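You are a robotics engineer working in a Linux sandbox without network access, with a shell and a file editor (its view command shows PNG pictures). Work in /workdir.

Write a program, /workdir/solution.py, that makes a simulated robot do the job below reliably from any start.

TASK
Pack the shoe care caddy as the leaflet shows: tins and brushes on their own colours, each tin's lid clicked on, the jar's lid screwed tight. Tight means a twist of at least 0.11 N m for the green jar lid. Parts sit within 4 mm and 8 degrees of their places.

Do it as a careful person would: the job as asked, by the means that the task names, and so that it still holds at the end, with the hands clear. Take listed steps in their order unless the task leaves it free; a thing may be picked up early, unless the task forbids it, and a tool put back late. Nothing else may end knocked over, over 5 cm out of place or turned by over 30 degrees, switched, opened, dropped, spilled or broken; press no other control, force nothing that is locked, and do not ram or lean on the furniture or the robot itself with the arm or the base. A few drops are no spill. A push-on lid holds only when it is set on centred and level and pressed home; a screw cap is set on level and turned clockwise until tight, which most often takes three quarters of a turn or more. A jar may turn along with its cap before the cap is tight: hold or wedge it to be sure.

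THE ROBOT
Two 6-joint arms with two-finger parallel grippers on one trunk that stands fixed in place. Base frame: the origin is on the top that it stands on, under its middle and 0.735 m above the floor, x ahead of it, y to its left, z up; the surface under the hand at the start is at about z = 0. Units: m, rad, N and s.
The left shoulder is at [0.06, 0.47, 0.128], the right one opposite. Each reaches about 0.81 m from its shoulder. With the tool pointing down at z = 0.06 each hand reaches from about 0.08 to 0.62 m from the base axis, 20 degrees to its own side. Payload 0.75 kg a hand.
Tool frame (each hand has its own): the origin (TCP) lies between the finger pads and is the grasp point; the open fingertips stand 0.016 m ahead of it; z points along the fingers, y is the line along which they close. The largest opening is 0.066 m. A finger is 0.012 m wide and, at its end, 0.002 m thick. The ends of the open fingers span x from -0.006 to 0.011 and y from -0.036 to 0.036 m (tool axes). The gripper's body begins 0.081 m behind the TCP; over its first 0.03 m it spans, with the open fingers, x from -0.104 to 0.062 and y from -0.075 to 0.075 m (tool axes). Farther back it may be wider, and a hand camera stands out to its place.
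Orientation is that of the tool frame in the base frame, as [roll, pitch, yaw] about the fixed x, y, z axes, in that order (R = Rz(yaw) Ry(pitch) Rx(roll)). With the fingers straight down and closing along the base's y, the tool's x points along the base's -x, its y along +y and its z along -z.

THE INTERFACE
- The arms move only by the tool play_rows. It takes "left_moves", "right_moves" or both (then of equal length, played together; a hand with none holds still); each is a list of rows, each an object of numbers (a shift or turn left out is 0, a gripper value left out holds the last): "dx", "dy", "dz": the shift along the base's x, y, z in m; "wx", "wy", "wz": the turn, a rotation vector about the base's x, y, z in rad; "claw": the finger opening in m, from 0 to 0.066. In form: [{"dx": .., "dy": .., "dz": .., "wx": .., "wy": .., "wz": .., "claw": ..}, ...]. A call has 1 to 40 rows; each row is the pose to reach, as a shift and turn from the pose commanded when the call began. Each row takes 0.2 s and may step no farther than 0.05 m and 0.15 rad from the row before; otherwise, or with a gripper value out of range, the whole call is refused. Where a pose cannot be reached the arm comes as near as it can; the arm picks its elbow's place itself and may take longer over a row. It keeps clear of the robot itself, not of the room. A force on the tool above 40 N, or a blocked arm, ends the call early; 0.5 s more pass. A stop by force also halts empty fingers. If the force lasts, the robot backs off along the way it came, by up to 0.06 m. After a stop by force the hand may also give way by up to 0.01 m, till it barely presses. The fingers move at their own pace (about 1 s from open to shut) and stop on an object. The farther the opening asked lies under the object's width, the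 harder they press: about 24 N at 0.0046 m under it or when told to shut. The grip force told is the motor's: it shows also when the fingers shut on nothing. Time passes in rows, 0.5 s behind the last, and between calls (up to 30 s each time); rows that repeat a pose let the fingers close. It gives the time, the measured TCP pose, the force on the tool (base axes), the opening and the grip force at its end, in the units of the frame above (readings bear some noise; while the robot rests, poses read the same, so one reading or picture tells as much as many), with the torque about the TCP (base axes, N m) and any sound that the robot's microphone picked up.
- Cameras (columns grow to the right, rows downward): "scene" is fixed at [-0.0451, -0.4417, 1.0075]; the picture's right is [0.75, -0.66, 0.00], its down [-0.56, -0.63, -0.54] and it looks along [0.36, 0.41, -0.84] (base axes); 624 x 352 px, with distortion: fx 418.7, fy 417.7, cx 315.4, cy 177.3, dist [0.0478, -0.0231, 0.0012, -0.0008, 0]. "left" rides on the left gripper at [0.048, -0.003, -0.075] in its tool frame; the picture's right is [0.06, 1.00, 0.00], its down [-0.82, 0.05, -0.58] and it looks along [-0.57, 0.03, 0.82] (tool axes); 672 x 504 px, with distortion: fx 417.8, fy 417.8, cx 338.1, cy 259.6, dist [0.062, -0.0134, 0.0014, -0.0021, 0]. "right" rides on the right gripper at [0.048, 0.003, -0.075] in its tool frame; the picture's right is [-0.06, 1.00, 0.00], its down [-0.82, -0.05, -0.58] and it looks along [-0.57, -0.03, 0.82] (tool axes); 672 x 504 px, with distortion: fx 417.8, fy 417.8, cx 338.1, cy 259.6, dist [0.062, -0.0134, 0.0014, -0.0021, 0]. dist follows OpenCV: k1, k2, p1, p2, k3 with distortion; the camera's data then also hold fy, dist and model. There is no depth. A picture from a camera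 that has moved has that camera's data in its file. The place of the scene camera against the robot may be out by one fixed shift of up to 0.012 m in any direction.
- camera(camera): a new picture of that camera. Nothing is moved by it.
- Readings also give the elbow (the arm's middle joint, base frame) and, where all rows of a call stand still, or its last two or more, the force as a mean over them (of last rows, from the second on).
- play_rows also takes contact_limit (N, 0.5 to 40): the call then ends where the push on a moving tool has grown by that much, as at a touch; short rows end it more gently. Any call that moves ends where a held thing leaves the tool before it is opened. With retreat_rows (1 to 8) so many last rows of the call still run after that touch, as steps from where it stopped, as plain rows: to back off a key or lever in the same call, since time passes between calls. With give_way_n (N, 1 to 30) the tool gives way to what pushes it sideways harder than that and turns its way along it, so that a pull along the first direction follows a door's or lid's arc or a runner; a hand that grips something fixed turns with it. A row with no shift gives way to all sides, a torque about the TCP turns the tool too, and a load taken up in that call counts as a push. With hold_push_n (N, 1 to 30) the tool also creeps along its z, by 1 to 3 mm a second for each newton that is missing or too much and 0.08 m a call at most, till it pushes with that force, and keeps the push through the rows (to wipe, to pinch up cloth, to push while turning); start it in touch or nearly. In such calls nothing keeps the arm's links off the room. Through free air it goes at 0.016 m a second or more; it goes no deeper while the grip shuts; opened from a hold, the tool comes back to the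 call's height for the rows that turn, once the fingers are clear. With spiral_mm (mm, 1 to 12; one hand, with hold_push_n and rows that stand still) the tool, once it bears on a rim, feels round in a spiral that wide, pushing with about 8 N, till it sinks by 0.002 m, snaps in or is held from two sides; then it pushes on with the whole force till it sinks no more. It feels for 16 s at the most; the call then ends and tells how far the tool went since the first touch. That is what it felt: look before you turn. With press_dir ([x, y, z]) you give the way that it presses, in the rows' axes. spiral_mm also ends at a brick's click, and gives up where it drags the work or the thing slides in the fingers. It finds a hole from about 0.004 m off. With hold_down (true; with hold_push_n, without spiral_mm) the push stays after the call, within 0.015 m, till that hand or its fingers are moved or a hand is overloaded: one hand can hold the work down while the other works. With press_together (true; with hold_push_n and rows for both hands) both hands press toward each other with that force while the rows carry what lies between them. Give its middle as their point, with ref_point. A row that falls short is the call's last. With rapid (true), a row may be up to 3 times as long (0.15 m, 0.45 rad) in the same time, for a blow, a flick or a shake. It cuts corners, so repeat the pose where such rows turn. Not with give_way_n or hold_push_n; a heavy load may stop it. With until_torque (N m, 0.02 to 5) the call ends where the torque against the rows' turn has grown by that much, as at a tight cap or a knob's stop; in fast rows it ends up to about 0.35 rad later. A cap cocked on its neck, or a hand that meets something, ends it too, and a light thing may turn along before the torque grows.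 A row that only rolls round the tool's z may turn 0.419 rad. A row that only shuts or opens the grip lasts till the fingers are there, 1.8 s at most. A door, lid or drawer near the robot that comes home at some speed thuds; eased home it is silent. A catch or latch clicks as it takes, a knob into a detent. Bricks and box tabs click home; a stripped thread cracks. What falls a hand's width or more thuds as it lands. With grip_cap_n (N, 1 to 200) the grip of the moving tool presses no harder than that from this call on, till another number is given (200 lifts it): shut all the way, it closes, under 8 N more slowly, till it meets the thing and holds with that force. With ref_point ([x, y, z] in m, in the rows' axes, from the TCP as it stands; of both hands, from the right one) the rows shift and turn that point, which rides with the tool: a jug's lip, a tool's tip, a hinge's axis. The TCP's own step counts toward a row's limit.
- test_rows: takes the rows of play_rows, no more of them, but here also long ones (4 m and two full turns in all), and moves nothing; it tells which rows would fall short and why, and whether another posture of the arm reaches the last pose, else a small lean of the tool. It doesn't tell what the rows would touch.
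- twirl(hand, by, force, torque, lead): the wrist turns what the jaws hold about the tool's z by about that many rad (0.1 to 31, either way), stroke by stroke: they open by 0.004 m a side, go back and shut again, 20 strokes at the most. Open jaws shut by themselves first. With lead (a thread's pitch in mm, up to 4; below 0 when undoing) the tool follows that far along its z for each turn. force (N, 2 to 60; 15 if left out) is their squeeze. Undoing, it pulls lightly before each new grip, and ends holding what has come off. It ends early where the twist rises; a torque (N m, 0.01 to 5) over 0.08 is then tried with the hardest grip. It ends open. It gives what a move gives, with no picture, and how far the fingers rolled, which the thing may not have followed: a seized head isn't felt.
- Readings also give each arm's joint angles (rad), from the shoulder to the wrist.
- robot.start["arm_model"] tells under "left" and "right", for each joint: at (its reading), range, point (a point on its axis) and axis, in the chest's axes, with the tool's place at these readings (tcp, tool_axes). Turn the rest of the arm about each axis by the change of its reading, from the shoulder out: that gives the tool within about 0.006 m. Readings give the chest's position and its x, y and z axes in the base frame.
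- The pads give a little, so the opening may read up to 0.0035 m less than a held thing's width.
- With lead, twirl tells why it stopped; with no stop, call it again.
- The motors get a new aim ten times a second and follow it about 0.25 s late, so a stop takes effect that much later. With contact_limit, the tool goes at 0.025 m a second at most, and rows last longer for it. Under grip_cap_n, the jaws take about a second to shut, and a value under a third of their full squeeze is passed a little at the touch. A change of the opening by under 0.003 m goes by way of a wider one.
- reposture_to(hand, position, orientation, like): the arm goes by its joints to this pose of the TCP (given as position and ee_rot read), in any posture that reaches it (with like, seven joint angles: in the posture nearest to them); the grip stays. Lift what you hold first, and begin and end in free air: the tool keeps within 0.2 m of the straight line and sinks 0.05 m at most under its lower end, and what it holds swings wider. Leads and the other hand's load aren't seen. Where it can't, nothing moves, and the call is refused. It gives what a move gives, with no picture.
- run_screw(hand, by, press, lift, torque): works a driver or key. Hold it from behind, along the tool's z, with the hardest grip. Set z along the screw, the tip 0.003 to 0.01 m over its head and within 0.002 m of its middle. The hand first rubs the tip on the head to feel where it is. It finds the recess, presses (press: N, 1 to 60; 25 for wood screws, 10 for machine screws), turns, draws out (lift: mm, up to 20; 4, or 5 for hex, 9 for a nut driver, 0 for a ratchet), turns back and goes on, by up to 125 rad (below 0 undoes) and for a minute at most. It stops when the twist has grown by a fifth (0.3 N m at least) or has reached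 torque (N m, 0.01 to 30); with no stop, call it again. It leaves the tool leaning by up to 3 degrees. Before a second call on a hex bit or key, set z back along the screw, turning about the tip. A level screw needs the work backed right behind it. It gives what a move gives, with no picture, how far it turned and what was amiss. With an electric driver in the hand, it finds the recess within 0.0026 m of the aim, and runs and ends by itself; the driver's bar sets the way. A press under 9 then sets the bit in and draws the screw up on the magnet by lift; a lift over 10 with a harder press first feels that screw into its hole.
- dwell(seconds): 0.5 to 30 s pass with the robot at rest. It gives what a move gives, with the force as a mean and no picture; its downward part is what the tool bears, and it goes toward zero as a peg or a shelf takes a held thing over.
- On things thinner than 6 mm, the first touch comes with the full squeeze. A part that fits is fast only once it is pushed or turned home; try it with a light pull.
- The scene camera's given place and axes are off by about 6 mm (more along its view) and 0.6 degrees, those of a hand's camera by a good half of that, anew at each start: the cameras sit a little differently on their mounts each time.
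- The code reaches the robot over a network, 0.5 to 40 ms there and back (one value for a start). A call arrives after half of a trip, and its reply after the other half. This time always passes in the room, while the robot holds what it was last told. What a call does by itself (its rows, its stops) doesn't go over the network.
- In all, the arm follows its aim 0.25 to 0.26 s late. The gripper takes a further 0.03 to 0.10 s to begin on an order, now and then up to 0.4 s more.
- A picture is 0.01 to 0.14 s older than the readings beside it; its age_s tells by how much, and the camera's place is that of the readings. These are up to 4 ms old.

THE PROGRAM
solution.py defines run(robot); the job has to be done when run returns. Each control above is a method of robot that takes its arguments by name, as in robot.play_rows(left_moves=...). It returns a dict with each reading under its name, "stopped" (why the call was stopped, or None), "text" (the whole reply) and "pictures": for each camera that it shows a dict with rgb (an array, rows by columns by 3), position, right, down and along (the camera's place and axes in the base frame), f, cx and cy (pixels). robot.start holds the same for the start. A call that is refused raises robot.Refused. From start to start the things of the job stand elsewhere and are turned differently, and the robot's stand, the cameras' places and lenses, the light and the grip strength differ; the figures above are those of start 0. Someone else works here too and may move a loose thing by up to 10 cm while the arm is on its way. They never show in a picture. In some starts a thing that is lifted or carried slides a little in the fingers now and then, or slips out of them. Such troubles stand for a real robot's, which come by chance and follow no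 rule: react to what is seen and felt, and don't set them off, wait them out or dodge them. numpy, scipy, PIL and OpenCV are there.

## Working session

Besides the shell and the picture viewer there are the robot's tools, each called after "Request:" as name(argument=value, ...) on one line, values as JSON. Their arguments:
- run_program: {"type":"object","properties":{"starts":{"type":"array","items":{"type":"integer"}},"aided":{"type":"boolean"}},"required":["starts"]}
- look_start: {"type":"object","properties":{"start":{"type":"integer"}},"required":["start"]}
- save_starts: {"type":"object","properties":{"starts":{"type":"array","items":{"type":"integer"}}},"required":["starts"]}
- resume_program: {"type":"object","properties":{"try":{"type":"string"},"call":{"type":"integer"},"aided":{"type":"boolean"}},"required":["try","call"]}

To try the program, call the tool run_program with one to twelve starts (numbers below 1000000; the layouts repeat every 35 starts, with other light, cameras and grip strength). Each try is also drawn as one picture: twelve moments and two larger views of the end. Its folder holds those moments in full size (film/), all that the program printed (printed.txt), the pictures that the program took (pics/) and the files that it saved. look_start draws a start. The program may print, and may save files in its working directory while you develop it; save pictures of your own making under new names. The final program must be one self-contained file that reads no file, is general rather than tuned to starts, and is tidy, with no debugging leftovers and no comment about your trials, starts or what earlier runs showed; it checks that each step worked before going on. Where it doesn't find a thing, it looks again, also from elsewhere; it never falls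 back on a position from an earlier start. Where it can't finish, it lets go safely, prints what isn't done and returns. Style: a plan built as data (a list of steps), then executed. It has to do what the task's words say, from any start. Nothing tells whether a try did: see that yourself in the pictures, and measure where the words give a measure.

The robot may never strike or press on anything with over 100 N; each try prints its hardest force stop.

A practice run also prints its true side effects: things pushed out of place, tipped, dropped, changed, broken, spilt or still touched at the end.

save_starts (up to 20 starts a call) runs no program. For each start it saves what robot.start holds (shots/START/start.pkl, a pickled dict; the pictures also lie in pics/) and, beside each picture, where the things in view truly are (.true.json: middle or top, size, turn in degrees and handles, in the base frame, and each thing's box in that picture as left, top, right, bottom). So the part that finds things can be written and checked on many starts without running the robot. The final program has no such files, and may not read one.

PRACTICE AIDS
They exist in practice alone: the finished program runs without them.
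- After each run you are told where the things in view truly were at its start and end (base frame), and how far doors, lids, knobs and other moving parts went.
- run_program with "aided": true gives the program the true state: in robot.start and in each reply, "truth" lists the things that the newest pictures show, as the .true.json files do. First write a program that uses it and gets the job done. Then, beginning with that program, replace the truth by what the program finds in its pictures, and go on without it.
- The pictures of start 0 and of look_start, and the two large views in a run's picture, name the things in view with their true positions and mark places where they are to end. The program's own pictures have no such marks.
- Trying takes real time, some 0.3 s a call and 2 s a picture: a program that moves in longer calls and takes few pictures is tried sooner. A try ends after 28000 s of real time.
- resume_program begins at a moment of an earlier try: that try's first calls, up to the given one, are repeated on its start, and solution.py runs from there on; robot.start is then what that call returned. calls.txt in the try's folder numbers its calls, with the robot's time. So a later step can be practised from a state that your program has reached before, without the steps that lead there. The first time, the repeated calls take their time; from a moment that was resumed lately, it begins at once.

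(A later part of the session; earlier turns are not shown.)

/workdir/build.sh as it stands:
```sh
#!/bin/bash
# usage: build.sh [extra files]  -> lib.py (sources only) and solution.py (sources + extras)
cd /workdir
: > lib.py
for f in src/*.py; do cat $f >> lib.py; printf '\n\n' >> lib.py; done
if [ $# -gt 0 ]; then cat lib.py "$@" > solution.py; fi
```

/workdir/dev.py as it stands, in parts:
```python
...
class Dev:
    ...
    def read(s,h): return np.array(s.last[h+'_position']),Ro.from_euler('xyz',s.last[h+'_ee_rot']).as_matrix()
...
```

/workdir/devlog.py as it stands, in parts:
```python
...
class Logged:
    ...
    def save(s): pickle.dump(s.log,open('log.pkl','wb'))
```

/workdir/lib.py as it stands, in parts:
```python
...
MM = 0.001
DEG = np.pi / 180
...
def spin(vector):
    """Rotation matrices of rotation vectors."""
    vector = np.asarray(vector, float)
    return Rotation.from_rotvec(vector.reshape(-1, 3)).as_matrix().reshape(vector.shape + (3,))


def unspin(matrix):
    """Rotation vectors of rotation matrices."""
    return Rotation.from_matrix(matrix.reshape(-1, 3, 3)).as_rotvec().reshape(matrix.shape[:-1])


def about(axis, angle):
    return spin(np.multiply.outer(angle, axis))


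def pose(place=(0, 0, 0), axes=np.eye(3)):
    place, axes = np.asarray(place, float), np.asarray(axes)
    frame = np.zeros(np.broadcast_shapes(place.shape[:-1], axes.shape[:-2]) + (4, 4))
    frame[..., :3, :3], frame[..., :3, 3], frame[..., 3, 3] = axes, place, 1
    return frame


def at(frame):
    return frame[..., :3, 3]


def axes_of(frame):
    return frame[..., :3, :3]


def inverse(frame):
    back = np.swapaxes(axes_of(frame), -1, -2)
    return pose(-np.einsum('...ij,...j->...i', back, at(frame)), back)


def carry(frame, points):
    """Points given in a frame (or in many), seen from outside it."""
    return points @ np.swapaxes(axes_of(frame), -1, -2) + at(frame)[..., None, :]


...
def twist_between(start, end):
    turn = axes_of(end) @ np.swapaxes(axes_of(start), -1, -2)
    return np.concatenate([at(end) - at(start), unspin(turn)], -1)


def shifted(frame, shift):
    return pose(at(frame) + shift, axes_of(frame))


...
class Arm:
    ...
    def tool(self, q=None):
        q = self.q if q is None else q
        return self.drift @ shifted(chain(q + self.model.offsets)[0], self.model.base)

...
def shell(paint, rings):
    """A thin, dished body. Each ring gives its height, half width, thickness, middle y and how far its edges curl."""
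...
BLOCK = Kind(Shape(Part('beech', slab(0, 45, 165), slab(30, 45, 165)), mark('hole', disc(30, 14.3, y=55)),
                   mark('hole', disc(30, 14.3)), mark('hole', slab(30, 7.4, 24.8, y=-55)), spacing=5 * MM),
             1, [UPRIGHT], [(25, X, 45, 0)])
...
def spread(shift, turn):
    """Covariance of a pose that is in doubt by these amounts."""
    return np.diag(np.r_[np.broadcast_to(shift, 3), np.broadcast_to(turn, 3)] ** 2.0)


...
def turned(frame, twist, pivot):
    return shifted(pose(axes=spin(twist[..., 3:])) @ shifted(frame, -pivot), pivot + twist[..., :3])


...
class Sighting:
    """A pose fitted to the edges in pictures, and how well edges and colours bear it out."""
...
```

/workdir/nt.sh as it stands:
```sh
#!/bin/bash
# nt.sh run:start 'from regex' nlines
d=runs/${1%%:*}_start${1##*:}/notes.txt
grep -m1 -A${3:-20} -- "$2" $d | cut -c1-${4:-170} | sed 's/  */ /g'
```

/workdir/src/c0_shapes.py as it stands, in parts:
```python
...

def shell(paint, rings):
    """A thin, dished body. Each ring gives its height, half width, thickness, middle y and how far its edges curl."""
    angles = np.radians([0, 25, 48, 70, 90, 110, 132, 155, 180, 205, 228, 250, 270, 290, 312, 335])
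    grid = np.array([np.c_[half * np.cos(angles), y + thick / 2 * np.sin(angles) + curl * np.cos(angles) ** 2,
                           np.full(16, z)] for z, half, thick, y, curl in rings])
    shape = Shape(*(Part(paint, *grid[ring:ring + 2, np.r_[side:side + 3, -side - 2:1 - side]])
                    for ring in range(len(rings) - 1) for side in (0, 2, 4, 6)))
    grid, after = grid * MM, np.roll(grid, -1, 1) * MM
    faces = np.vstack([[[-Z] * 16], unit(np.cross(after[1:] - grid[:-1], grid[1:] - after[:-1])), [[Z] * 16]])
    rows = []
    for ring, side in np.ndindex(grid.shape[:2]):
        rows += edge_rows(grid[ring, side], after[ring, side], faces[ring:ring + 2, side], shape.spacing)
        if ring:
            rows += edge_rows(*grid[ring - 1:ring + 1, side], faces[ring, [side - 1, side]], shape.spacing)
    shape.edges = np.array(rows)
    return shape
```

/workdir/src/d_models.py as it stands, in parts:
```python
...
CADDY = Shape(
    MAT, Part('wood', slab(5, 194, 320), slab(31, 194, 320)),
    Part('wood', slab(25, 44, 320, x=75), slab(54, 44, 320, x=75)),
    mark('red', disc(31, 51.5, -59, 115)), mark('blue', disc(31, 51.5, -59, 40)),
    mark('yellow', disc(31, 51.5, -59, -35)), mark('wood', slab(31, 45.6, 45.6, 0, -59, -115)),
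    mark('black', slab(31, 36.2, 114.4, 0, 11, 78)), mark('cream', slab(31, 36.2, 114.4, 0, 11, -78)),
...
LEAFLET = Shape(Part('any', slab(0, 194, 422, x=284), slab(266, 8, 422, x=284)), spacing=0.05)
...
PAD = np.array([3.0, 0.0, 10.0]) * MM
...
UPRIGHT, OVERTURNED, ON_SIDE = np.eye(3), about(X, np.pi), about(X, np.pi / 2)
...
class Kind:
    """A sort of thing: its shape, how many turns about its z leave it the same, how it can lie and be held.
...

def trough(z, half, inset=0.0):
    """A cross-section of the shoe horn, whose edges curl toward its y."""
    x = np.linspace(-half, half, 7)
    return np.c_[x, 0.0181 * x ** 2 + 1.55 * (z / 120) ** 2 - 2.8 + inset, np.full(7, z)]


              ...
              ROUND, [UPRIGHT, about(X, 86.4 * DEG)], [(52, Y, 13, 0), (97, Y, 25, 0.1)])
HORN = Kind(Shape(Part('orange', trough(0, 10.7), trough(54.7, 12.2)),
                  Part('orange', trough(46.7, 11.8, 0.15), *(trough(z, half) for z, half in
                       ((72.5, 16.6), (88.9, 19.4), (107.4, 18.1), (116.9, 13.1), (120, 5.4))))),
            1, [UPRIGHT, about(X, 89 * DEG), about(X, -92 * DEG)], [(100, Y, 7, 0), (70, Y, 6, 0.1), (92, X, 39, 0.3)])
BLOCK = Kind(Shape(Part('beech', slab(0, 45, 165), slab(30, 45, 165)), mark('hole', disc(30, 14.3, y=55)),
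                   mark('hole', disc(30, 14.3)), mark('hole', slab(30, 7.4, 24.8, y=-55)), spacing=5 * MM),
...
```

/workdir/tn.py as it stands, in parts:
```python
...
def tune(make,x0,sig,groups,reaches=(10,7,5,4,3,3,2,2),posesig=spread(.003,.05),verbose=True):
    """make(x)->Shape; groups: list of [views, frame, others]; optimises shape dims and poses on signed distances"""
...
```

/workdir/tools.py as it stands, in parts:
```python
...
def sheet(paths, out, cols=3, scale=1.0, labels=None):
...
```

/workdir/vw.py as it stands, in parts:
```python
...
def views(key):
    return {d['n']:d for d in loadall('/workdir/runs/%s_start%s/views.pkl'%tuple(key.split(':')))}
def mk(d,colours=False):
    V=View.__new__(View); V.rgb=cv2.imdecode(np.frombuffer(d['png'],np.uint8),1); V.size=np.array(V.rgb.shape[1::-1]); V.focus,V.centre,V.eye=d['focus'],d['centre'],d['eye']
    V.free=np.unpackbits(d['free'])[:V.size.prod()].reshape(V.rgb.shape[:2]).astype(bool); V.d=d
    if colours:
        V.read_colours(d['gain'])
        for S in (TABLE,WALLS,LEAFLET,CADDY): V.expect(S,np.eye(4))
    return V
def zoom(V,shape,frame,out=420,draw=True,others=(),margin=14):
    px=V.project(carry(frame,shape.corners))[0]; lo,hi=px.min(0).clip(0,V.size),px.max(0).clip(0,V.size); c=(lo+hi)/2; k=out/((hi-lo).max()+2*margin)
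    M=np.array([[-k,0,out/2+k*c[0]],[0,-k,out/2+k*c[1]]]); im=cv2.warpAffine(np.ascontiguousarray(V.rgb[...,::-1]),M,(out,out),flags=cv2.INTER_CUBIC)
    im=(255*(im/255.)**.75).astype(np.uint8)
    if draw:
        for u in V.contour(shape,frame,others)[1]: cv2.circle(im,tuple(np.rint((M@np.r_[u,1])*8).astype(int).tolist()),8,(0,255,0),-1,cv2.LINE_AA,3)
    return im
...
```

View /workdir/v/a.png

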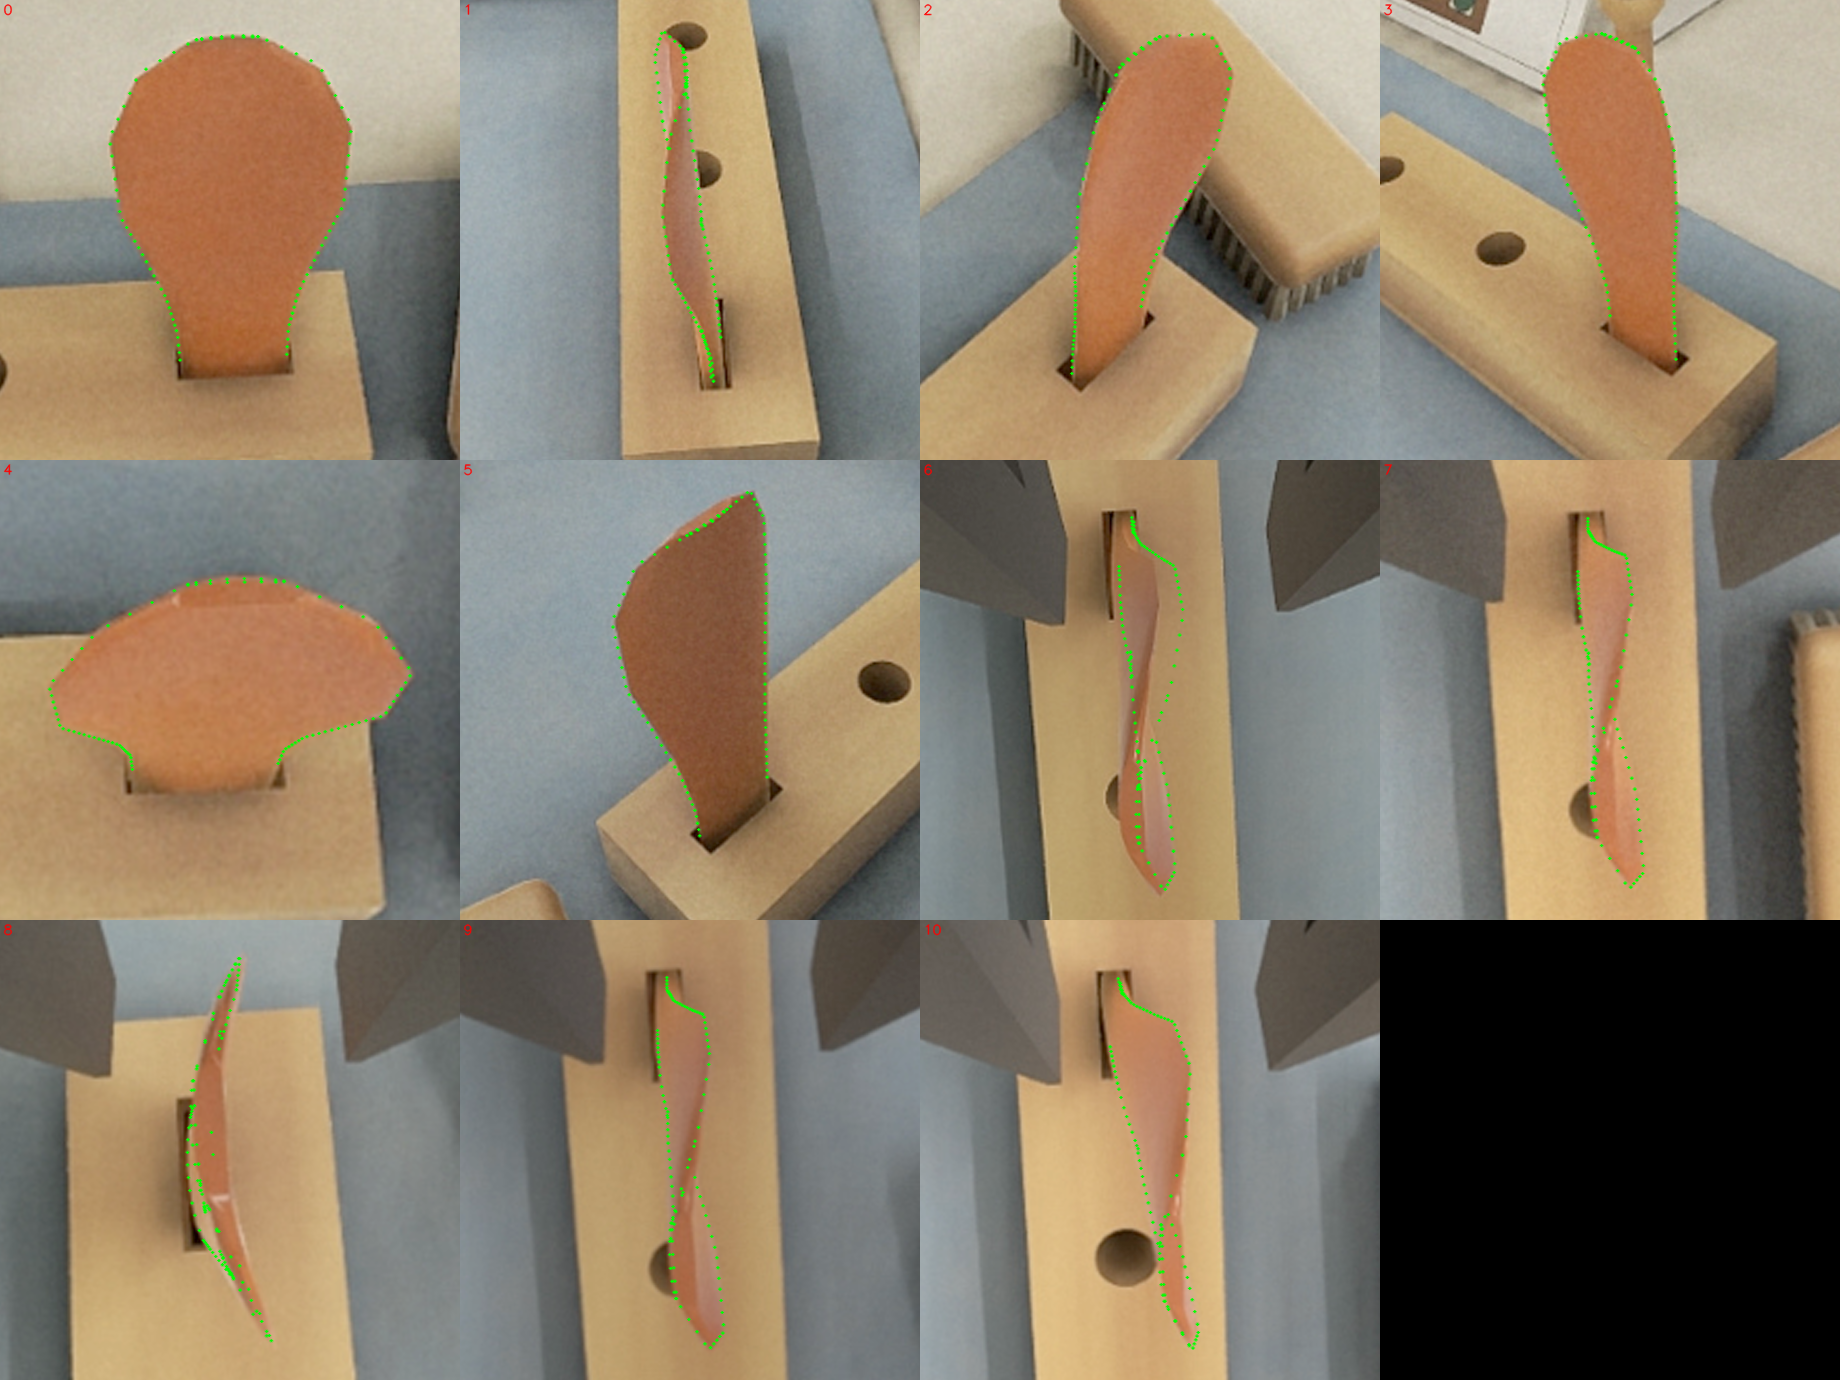

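```bash
cd /workdir && cat > t_horn.py <<'E'
from tn import *
D=views('012:3'); vs=[mk(D[n]) for n in range(1,7)]
def rings(x):
    z=np.r_[0,x[0:6],120]; h=x[6:14]; c=x[14]/100*h**2+np.r_[x[15],x[15:22]]; t=np.r_[[x[22]]*6,x[23],x[23]]; y=-1.5+x[24]*(z/120)**2
    return np.c_[z,h,t,y,c]
make=lambda x:shell('orange',rings(x))
x0=np.r_[40,54,72,86,106,117, 11.3,11.3,12.6,16.5,19,19,13.5,5, 1.6,[0]*7, 3,3,0]
sig=np.r_[[4,4,4,4,3,1.5],[.3]+[1.]*7,.3,[.4]*7,.1,.1,.5]
F=pose((.094,-.3408,.012),about(Y,-2.2*DEG)@about(Z,np.pi/2)); B=[(BLOCK.shape,pose((.0942,-.285,.008)))]
G=[[vs,F,B]]; PS=[spread([.002,.002,.0005],[.01,.02,.05])]
for k,n in (('47',21),('40',20),('51',23),('62',24)):
    G.append([[mk(views('019:'+k)[n])],F,B]); PS.append(spread([.002,.002,.001],[.01,.02,.04]))
x,Fs=tune(make,x0,sig,G,(10,7,5,4,3,3,2,2),np.array(PS)); np.save('/tmp/hx.npy',x); print(rings(x).round(2).tolist())
S=make(x); print(S.low*1e3,S.high*1e3)
for F in Fs: print(at(F)*1e3,unspin(F[:3,:3]@about(Z,-np.pi/2))*1e3)
sheet([zoom(V,S,F,460,True,B) for g,F in zip(G,Fs) for V in g[0]][1:9],'v/a.png',4)
E
OMP_NUM_THREADS=1 python3 t_horn.py
```

```text
x [40.13, 54.81, 71.88, 84.97, 105.34, 116.19, 11.3, 11.65, 12.96, 16.41, 19.08, 19.06, 13.86, 7.04, 1.45, -0.28, -0.23, -0.03, 0.29, -0.05, -0.08, -0.18, 2.93, 2.92, 0.01] 
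sd [2.79, 1.93, 2.75, 0.9, 0.37, 0.21, 0.29, 0.2, 0.36, 0.57, 0.13, 0.12, 0.21, 0.23, 0.06, 0.2, 0.22, 0.21, 0.22, 0.21, 0.12, 0.06, 0.09, 0.06, 0.38] rms 0.4
[[0.0, 11.3, 2.93, -1.5, 1.57], [40.13, 11.65, 2.93, -1.5, 1.69], [54.81, 12.96, 2.93, -1.5, 2.21], [71.88, 16.41, 2.93, -1.5, 3.89], [84.97, 19.08, 2.93, -1.5, 5.59], [105.34, 19.06, 2.93, -1.49, 5.23], [116.19, 13.86, 2.92, -1.49, 2.72], [120.0, 7.04, 2.92, -1.49, 0.54]]
[-19.1  -3.    0. ] [ 19.1   4.1 120. ]
[  95.  -340.9   12.4] [  1.9 -51.5  -0.1]
[  93.5 -341.    11.8] [  1.2 -41.5   0.7]
[  94.7 -339.8   12.2] [  2.2 -55.3   0.3]
[  92.9 -340.3   12.2] [ -1.3 -38.5  -3.2]
[  91.9 -340.9   11.4] [  1.9 -33.8   5.1]
```

View /workdir/v/a.png

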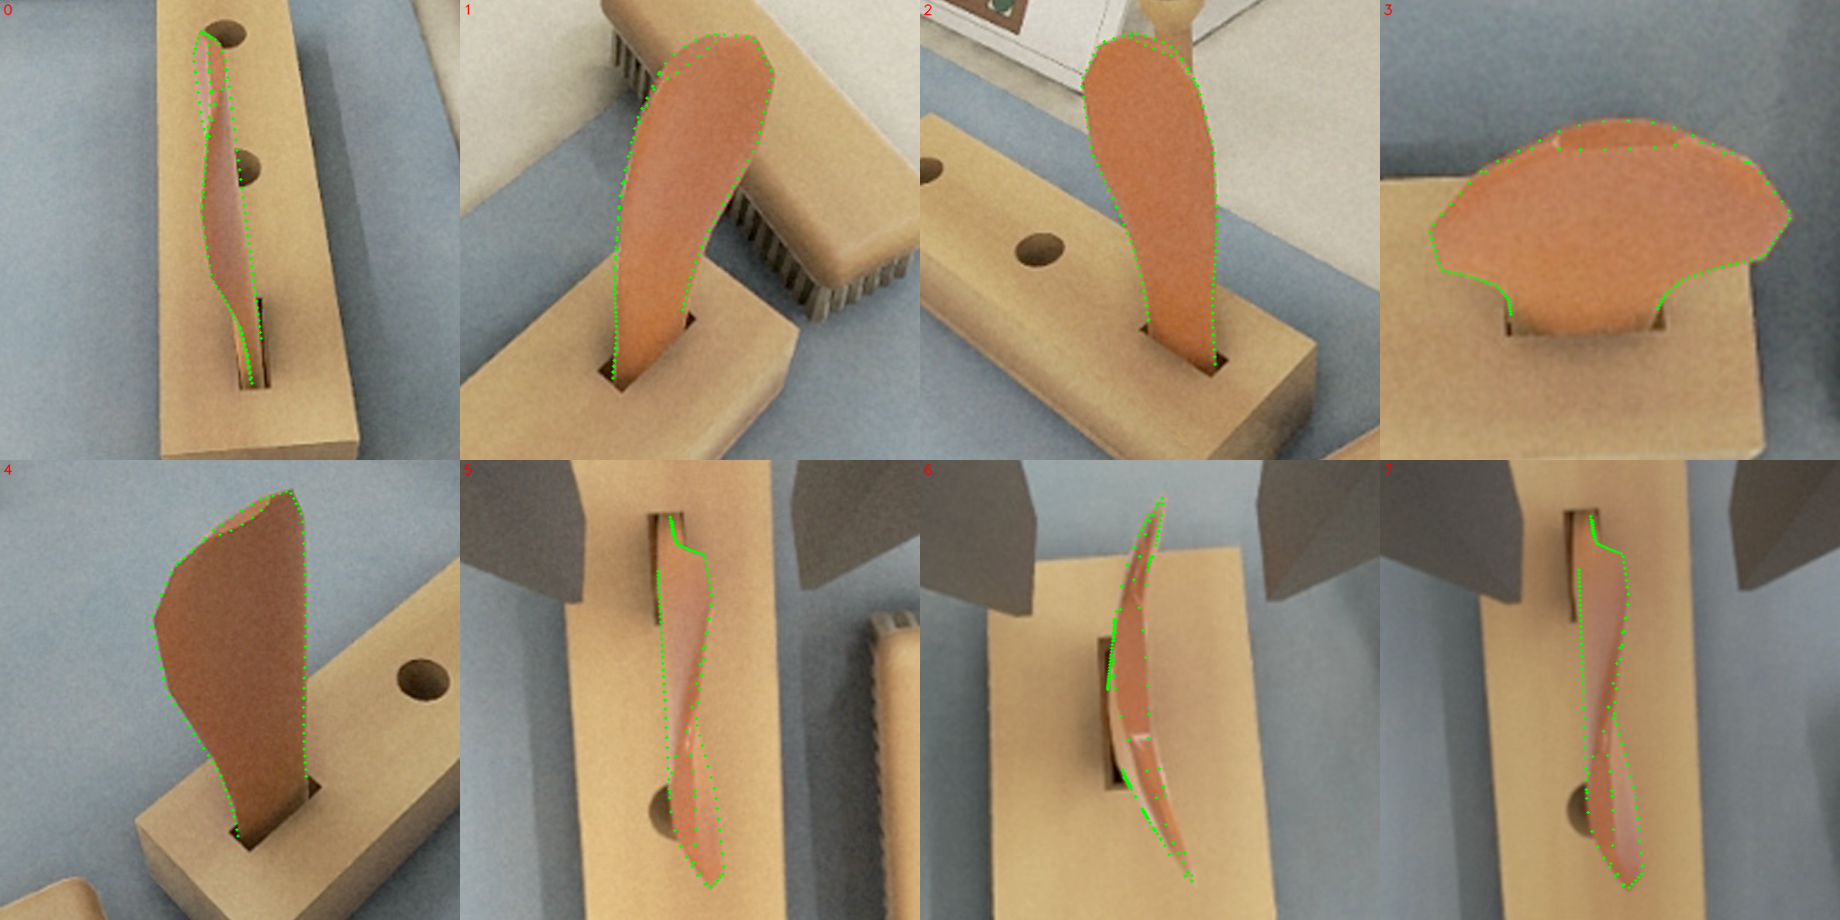

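```bash
cd /workdir && python3 - <<'E'
p='src/d_models.py'; s=open(p).read()
a=s.index('def trough('); b=s.index('LABEL =')
s=s[:a]+s[b:]
a=s.index('HORN = Kind('); b=s.index('BLOCK = Kind')
s=s[:a]+'''HORN = Kind(shell('orange', 3, [(0, 11.3, 1), (40, 11.6, 1.2), (54.5, 13, 2.2), (72, 16.5, 3.9), (85, 19, 5.5),
                                (105.4, 19, 5.3), (116.2, 13.8, 2.7), (120, 7, 0.5)]),
            1, [UPRIGHT, about(X, 89 * DEG), about(X, -92 * DEG)], [(100, Y, 6, 0), (70, Y, 6, 0.1), (95, X, 38, 0.3)])
'''+s[b:]
open(p,'w').write(s)
p='src/c0_shapes.py'; s=open(p).read()
s=s.replace('''def shell(paint, rings):
    """A thin, dished body. Each ring gives its height, half width, thickness, middle y and how far its edges curl."""''','''def shell(paint, thickness, rings):
    """A thin body whose edges curl toward y. Each ring gives its height, its half width and its curl."""''')
s=s.replace('''np.c_[half * np.cos(angles), y + thick / 2 * np.sin(angles) + curl * np.cos(angles) ** 2,
                           np.full(16, z)] for z, half, thick, y, curl in rings])''','''np.c_[half * np.cos(angles), thickness / 2 * (np.sin(angles) - 1) + curl * np.cos(angles) ** 2,
                           np.full(16, z)] for z, half, curl in rings])''')
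open(p,'w').write(s)
E
./build.sh; cat > h2.py <<'E'
from vw import *
ims=[];lab=[]
S=HORN.shape
for k in '36 40 42 46 47 51 54 59 62'.split():
    D=views('019:'+k)
    for n,d in D.items():
        if d['name']!='horn' or d['tag']!='held': continue
        t=[t for t in d['truth'] if t['name']=='pocket horn']
        if not t or t[0]['tilt']>3: continue
        t=t[0]; V=mk(d,True); c=np.array(t['centre'])-d['off']; R=about(Z,t['yaw']*DEG+np.pi)
        if (R[:,1]@d['before'][:3,1])<0: R=about(Z,np.pi)@R
        F=pose(c-R@S.middle,R); tool=d['tool']; y=tool[:3,1]
        axes,pivot=np.kron(np.eye(2),axes_of(tool)),carry(tool,PAD[None])[0]
        R=spin(np.cross(R[:,1],y*np.sign(y@R[:,1])))@R; F=pose(c-R@S.middle,R); F=shifted(F,y*((pivot-at(F))@y))
        doubt=axes@spread([2*MM,.5*MM,2*MM],[.02,.08,.02])@axes.T
        oth=[(LEAFLET,np.eye(4)),(CADDY,pose(-.5*MM*Z))]
        out=[]; rng=np.random.default_rng(0)
        for j in range(4):
            F0=turned(F,(j>0)*np.linalg.cholesky(doubt)@rng.normal(size=6)*.6,pivot)
            s=Sighting([V],S,F0,doubt,oth,(16,10,7,5,3,2),pivot); out.append(s)
        s=out[0]; loc=inverse(tool)@s.frame
        print(k,n,'sh',np.round([o.share*100 for o in out]),'foot',twist_between(F,s.frame)*1e3,'spread',np.std([at(o.frame) for o in out],0)*1e3,'y',(pivot-at(s.frame))@s.frame[:3,1]*1e3//.1/10)
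        if len([l for l in lab if l.startswith(k)])<1 or k=='36': ims.append(zoom(V,S,s.frame,470,True,oth)); lab.append('%s:%d'%(k,n))
sheet(ims[:12],'v/a.png',4,labels=lab[:12])
E
OMP_NUM_THREADS=1 python3 h2.py
```

```text
36 23 sh [82. 83. 52. 81.] foot [  1.   -3.2   0.7 -45.5  -6.2  17.3] spread [0.1 0.7 1.2] y 0.3
36 24 sh [77. 83. 63. 83.] foot [  1.4  -2.2   0.2 -33.1 -11.7  16.4] spread [0.7 0.5 0.5] y 0.2
36 25 sh [74. 78. 63. 74.] foot [  0.8  -2.1   0.2 -31.6  -6.2  24. ] spread [0.7 0.3 0.1] y 0.1
36 26 sh [79. 79. 65. 81.] foot [  0.8  -1.8   0.1 -23.8  -6.9  23.1] spread [0.5 0.2 0.2] y 0.1
40 21 sh [65. 51. 28. 52.] foot [-2.2  3.3 -1.  39.7 28.  -6.3] spread [1.  2.7 0.6] y -0.3
40 22 sh [65. 65. 21. 54.] foot [-2.2  3.6 -1.7 44.8 28.9 -8.9] spread [1.  3.2 0.9] y -0.3
40 23 sh [66. 58. 25. 55.] foot [-2.3  3.1 -1.5 36.3 28.2 -3.5] spread [1.  4.8 0.5] y -0.4
40 24 sh [70. 62. 40. 54.] foot [-2.2  3.3 -1.  37.4 26.9 -1.7] spread [1.  3.6 0.6] y -0.4
42 22 sh [69. 73. 75. 54.] foot [  0.6  -2.2  -0.7 -29.9  -3.   15.5] spread [0.3 6.1 0.7] y 0.2
46 21 sh [64. 60. 58. 50.] foot [ -0.6  -2.6  -0.8 -20.8   7.2  -1.4] spread [0.3 5.8 1.1] y 0.1
47 22 sh [73. 75. 63. 70.] foot [-0.2 -1.  -0.  -9.6  6.7 -7.2] spread [0.1 3.9 0.5] y 0.4
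47 23 sh [72. 61. 56. 66.] foot [ -0.5  -2.3   0.6 -21.1   8.3  -3.8] spread [0.6 5.5 0.9] y 0.3
47 24 sh [70. 71. 56. 64.] foot [-0.4 -1.8  0.2 -8.8  7.8 -3.2] spread [0.5 5.6 0.8] y 0.3
51 24 sh [77. 56. 58. 51.] foot [-0.9 -0.3 -0.1  1.5 13.3  4.5] spread [0.4 4.5 0.7] y 0.4
51 25 sh [53. 61. 36. 53.] foot [ -1.3  -2.6  -0.8 -35.7  15.6  -0.8] spread [0.8 3.5 0.3] y 0.2
51 26 sh [46. 48. 49. 44.] foot [ -2.   -3.1  -0.3 -26.8  22.3  -2.3] spread [0.1 5.4 0.7] y 0.2
54 26 sh [67. 77. 63. 66.] foot [  0.3  -1.6   0.5 -21.   -0.   -4.5] spread [0.1 1.2 0.8] y 0.3
59 37 sh [23. 22. 21. 33.] foot [-4.1 -0.4  0.6 -7.7 47.2  3.7] spread [3.  2.1 1.4] y -0.5
59 38 sh [21. 21. 22. 20.] foot [  2.6   0.8  -0.2   5.  -23.2  -3. ] spread [1.1 1.3 0.4] y 0.2
59 39 sh [18. 20. 23. 19.] foot [-1.8  0.6 -1.2  5.8 19.8 -8.1] spread [2.2 1.9 0.6] y 0.4
59 40 sh [21. 15. 22. 18.] foot [  0.5   0.1   0.6   0.7 -10.5  -6.2] spread [2.7 1.4 1.3] y -0.6
59 41 sh [18. 16. 18. 17.] foot [-0.2  1.3 -0.3  9.7  2.4 -1. ] spread [1.2 1.1 0.8] y 0.4
59 42 sh [14. 20. 16. 15.] foot [  2.4  -0.1  -0.1  -0.8 -20.9  -7. ] spread [2.1 1.  0.9] y 1.4
59 43 sh [18. 17. 18. 16.] foot [-0.1 -0.  -0.5 -4.3  1.4 -6.1] spread [1.8 1.8 1.2] y 0.4
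59 44 sh [12. 17. 13. 17.] foot [  2.5  -0.1  -0.3   6.  -15.4  -0.7] spread [2.6 1.6 0.7] y 2.3
59 45 sh [12. 16. 16. 19.] foot [  4.3  -1.4  -0.1 -12.6 -40.6 -18.7] spread [2.6 1.2 1.4] y 1.5
59 46 sh [17. 20. 22. 18.] foot [  6.1   0.8   0.1   5.7 -60.2  15.4] spread [1.5 1.7 0.5] y 1.1
59 47 sh [14. 14. 20. 30.] foot [-1.   1.  -1.5  8.5 13.2 -7.7] spread [4.3 2.4 0.8] y 1.2
62 25 sh [85. 90. 88. 87.] foot [  0.5  -1.9   0.7 -22.7  -1.3   5.4] spread [0.3 0.2 0.9] y 0.3
62 26 sh [89. 90. 75. 90.] foot [ -0.4  -1.2   0.4 -16.9   5.8   7.5] spread [0.3 0.5 0.4] y 0.2
62 27 sh [78. 75. 89. 67.] foot [ -0.   -1.8   0.3 -20.5   2.   11.1] spread [0.3 1.5 0.8] y 0.1
```

View /workdir/v/a.png

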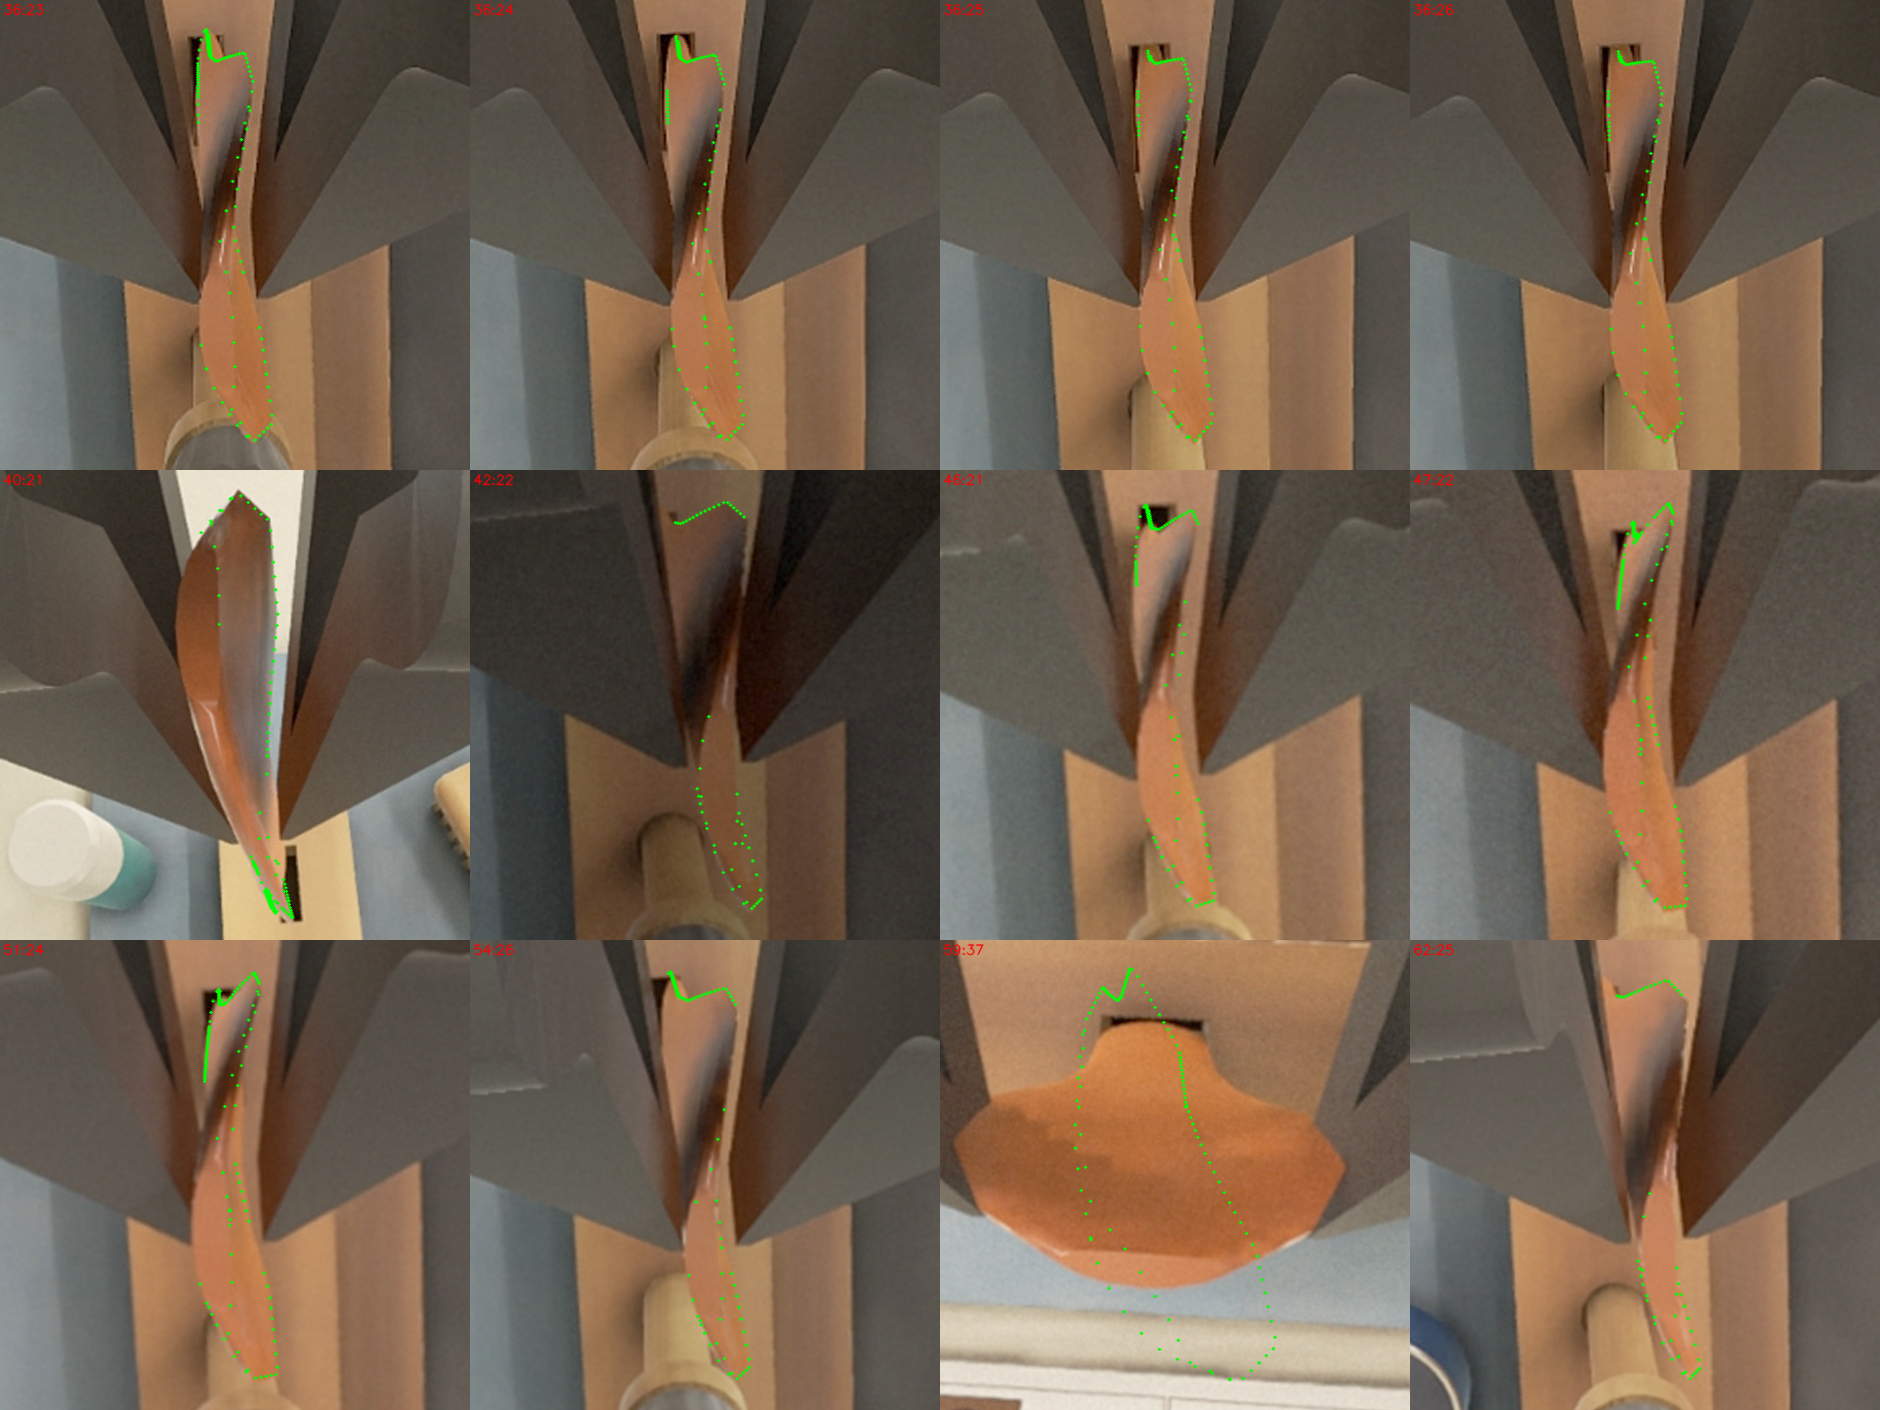

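```bash
cd /workdir && grep -A48 "162 .*STEP place horn" runs/019_start59/notes.txt | cut -c1-175 | sed 's/  */ /g' | grep -v "^ 20[2-9]"; for s in 42 46; do ./nt.sh 019:$s "STEP place horn" 32 150 | grep -E "held|TROUB|STOP|SOUND|closed"; done
```

```text
 162 440 STEP place horn
 168 456 LEG horn left 2.91 from [135.9 48.2 59.2] z [ 72.3 -6.3 -68.8] to home
 170 463 refit p36 horn cad 0.99 sh 0.61 od 1.37 move [ 0.2 0.2 -0.3 20.6 -1.3 1.9] err [0.1 0.2 0.4] tilt 91/91
 172 469 at grip [-1. 0.4 -0.2 -1.5 1.1 1.7]
 173 470 closed 36.50 39.00 30.30
 178 486 held p37 horn cad 0.75 sh 0.56 od 2.89 move [ -0.7 -1.5 -5.3 -11. 29.9 18.1] err [ 0.6 0.2 -4. ] tilt 2/1
 178 486 lower 38.00 miss [ 2.1 0.4 -33. 9.2 -28.2 -16.6] tool [ 1.6 -1. -0.3]
 180 490 held p38 horn cad 0.95 sh 0.52 od 2.92 move [ 0.4 -0. -0.7 -3.3 -0.3 -5.4] err [ 0.7 -0.3 -5.2] tilt 1/2
 180 490 lower 27.00 miss [ -0.9 2. -27.8 10.9 1.8 7.6] tool [-0.3 1.2 -1.5]
 182 494 held p39 horn cad 0.83 sh 0.47 od 2.78 move [-9.2 2.8 4.3 36. 78.4 6.2] err [-1. -0.5 -0.3] tilt 1/0
 182 494 down [ -1.7 2.2 -31.7 -5. -20.8 19.5]
 184 498 held p40 horn cad 0.57 sh 0.41 od 2.96 move [-6.6 2.1 -1.3 22.8 63.3 4.4] err [ 0.5 0.6 -2.1] tilt 2/3
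 184 498 down [ -6.8 2. -29.9 -6.2 -30.1 32.3]
 186 502 held p41 horn cad 0.74 sh 0.47 od 2.83 move [-1. -0.3 0.8 -8.2 17.9 -5.2] err [-0.3 0.9 -1.5] tilt 1/1
 186 502 lower 38.00 miss [ 0.4 -0.4 -39.5 6.9 -18.8 10.6] tool [-0.7 -0.6 -0.7]
 188 505 held p42 horn cad 0.96 sh 0.54 od 2.87 move [ 1.2 -0.2 0.7 -3.5 -14.5 -8.6] err [-0.2 0.2 -0.3] tilt 1/2
 188 505 lower 27.00 miss [ -2.1 2.2 -31.8 6.6 21.6 13.4] tool [-0.3 1.6 -4. ]
 190 509 held p43 horn cad 0.89 sh 0.54 od 2.89 move [ -0.8 0.4 -0.6 4.3 11.2 -10.7] err [-0.7 0.3 -0.9] tilt 1/0
 190 509 lower 38.00 miss [ 1.6 -0.9 -38.1 -9.5 -14.3 13.6] tool [ 0.5 0.1 -0.7]
 192 513 held p44 horn cad 0.92 sh 0.58 od 2.84 move [ 0.1 -0.1 0.9 2.7 -5.8 19.1] err [-0.7 -0.1 -0.3] tilt 1/2
 192 513 lower 27.00 miss [ -1.3 1.1 -31.8 0.4 15.4 -16.6] tool [-0.3 0.7 -3.8]
 194 516 held p45 horn cad 0.85 sh 0.56 od 2.86 move [ 1.8 -0.4 0.6 -9.6 -20.7 -6.7] err [-0.6 0.6 0.5] tilt 1/1
 194 516 lower 27.00 miss [ -0.5 -0.2 -28.6 7.4 17.5 5.9] tool [ 1. -0.4 -1. ]
 196 520 held p46 horn cad 0.97 sh 0.51 od 2.67 move [ -0.2 0.3 2.7 11.1 -11.9 19.5] err [-1.2 0.1 3.1] tilt 2/1
 196 520 down [ 0. -1.1 -3.2 -1.2 34.7 -9.4]
 198 522 held p47 horn cad 0.92 sh 0.50 od 2.73 move [ 0.1 -0. 0.3 -2.4 -4.5 -11.2] err [-1.2 -0.4 3.4] tilt 3/1
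 198 522 down [-1.1 -0.5 -3.6 2.1 53.2 9. ]
 201 527 refit p48 horn cad 0.92 sh 0.61 od 2.88 move [ 0.2 -0.9 -0.8 -5.6 16.2 -6.4] err [-1. 0.1 2.7] tilt 2/0
 201 527 STEP place eraser
 201 527 LEG eraser right 2.15 from [ 146.4 -500.8 0.2] z [-12.3 -22.7 -96.6] to home
 214 573 held p50 eraser cad 0.89 sh 0.84 od 2.68 move [-0.4 0.1 -1.3 -1.9 3.1 3.2] err [ 0.2 -0.6 1.3] tilt 0/0
 214 573 lower 38.00 miss [ -0.2 -0.3 -37.3 4.6 -2.3 -8.2] tool [-0.5 -0.3 -0.6]
 216 577 held p51 eraser cad 0.91 sh 0.79 od 2.65 move [-0. -0.1 0. -1. 0. 0. ] err [-0.7 -0.4 1.5] tilt 0/1
 216 577 lower 27.00 miss [ 0.5 0.3 -29.5 -3.1 7. -3.1] tool [ 0.9 0.5 -2.5]
 218 581 held p52 eraser cad 0.79 sh 0.93 od 2.26 move [ -0.1 -1.2 0.4 -13. 0.9 -1.4] err [-0. -1.1 1.8] tilt 1/1
 218 581 down [ 0.7 2.3 -1.8 6.4 10.9 -3.5]
 220 583 held p53 eraser cad 0.83 sh 0.96 od 2.32 move [-0.1 -0.3 -0. -8.2 3. -2.3] err [ 0.1 -1. 1.6] tilt 1/1
 220 583 down [ 0.5 2.2 -1.6 8.4 12.7 -6.1]
 223 587 refit p54 eraser cad 0.94 sh 0.96 od 2.62 move [ 0.6 0.9 -0.6 -2.7 6.4 -2.9] err [-0.1 0. 1.1] tilt 1/0
 223 587 STEP place stick
 223 587 LEG stick right 2.50 from [-164.5 -152. 13.1] z [ 50.1 -0.2 -86.6] to home
 226 599 refit p55 stick cad 0.79 sh 0.91 od 1.95 move [-0.9 -0.4 0. -3.8 3.6 -6.3] err [-0.4 -0.1 0.2] tilt 90/90
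 228 605 at grip [ 0. -1.3 -0.8 -6.2 3.1 -3.7]
 229 607 closed 24.30 26.00 29.90
 233 621 held p56 stick cad 0.90 sh 0.93 od 2.04 move [ 0.5 0.2 1. 8.1 -3. -1.9] err [ 0.3 1. -0.6] tilt 0/1
 233 621 lower 38.00 miss [ 0.6 -0.2 -40.4 -5.6 3.5 0. ] tool [ 1.1 -0.2 -1.5]
 230 646 closed 5.90 7.00 32.90
 234 659 held p22 horn cad 0.98 sh 0.42 od 0.83 move [ -6.7 39. 5.4 351.2 77.1 6.5] err [-3.9 18.3 0.6] tilt 20/2
 236 664 held p23 horn cad 0.95 sh 0.47 od 0.88 move [ -0.8 -1.9 -0.7 -16. 7.6 -1.4] err [-3.4 17.1 -6.4] tilt 1/22
 238 668 held p24 horn cad 0.93 sh 0.53 od 0.89 move [ -0.8 -1.4 0.1 -10. 7.7 1.8] err [-3.7 15.9 -5.7] tilt 1/21
 240 671 held p25 horn cad 0.95 sh 0.44 od 0.94 move [ -0.2 -1.8 0.7 -17.2 3. -11.4] err [-3.8 17.6 -5.4] tilt 1/23
 242 675 held p26 horn cad 0.94 sh 0.41 od 0.99 move [ -2.4 -13.6 7.9 -120.4 13.8 -25.8] err [-5. 13.6 2.9] tilt 4/25
 244 679 held p27 horn cad 0.98 sh 0.46 od 0.91 move [ 0.5 0.7 -0.4 8.3 -3.4 0.7] err [-4.7 14.4 2.8] tilt 1/21
 246 682 held p28 horn cad 0.99 sh 0.59 od 0.70 move [-1.1 2.2 0.4 22.7 13.2 -0.5] err [-5.6 15.8 3. ] tilt 2/23
 248 686 held p29 horn cad 0.97 sh 0.54 od 0.57 move [-1.2 6. 0.5 61.9 13.5 0.3] err [-5.1 18. 2.4] tilt 4/25
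 250 690 held p30 horn cad 0.95 sh 0.60 od 0.58 move [ 0.1 3.3 0. 31.5 -0.5 -4.4] err [-5.3 19.7 2.1] tilt 1/29
 252 694 held p31 horn cad 0.93 sh 0.45 od 0.61 move [ 0.2 1. -0.7 3.5 -2.7 -6.9] err [-5.5 22. -0.2] tilt 0/33
 254 697 held p32 horn cad 0.92 sh 0.44 od 0.25 move [-1.3 0.2 1. -0.8 14.9 12.6] err [-6.7 25.4 -0.3] tilt 3/37
 256 701 held p33 horn cad 0.83 sh 0.55 od -0.11 move [ 2.5 -3.4 -2.3 -28.1 -19.8 -23.6] err [ -4.8 30.2 -10.1] tilt 2/52
 262 717 TROUBLE horn is not where it was
 127 357 closed 6.00 7.00 21.70
 131 370 held p21 horn cad 0.99 sh 0.75 od 1.26 move [ -5.6 19.7 5.2 192.2 69.5 -35.1] err [-2.1 6.6 4.4] tilt 12/2
 133 374 held p22 horn cad 0.97 sh 0.62 od 1.08 move [-0. 0.1 -0.2 2.5 0.4 -3.5] err [-3.1 7.2 2.7] tilt 0/10
 135 378 held p23 horn cad 0.99 sh 0.72 od 1.15 move [-0.5 1.4 -0.6 10.2 6.2 0.3] err [-3.2 10.4 2.2] tilt 2/13
 137 381 held p24 horn cad 0.99 sh 0.65 od 1.28 move [ 0.2 -0.3 -0.3 -4.7 -2.4 0.5] err [-3.6 9.8 1.1] tilt 1/15
 139 385 held p25 horn cad 0.98 sh 0.69 od 1.26 move [ 0.6 -1. -0.1 -15.5 -6.4 -3.3] err [-4.1 12.9 1.1] tilt 1/18
 141 389 held p26 horn cad 0.98 sh 0.61 od 1.45 move [ -0.2 -2.8 -0.3 -27.2 1.9 -0.9] err [-3.9 10.7 0.2] tilt 2/18
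 143 393 held p27 horn cad 0.99 sh 0.61 od 1.32 move [-0.1 3.1 0.2 29.7 2.4 6.6] err [-2.9 12.5 0.8] tilt 1/16
 145 396 held p28 horn cad 0.98 sh 0.60 od 1.39 move [ 0.2 -2.3 0. -24.1 -1.3 4.2] err [-3.1 12.3 0.4] tilt 1/19
 147 400 held p29 horn cad 0.99 sh 0.54 od 1.44 move [ 0.3 -1.9 -0.1 -19. -2.2 4. ] err [-2.8 12.6 0.8] tilt 2/18
 149 404 held p30 horn cad 0.99 sh 0.58 od 1.39 move [ 0.1 0.5 -0.4 3.8 -0.6 4.2] err [-2.7 11.8 -0.4] tilt 0/17
 151 408 held p31 horn cad 0.98 sh 0.58 od 1.41 move [-0.2 -0.2 -0.3 -4.1 2.6 4.9] err [-3. 12.9 -0.5] tilt 0/17
 153 411 held p32 horn cad 0.98 sh 0.55 od 1.11 move [ 0.1 0.5 -0.6 6.3 -0.7 0.2] err [-3.4 14.4 -1.1] tilt 1/19
 155 415 held p33 horn cad 0.97 sh 0.48 od 0.96 move [-1.3 3.9 0.5 24.6 16.3 3.4] err [-4.4 23.1 -3.4] tilt 6/27
 157 419 held p34 horn cad 0.95 sh 0.44 od 1.07 move [-0.8 2. 0.2 11. 6.5 1.7] err [-5. 30.9 -6.8] tilt 9/36
```

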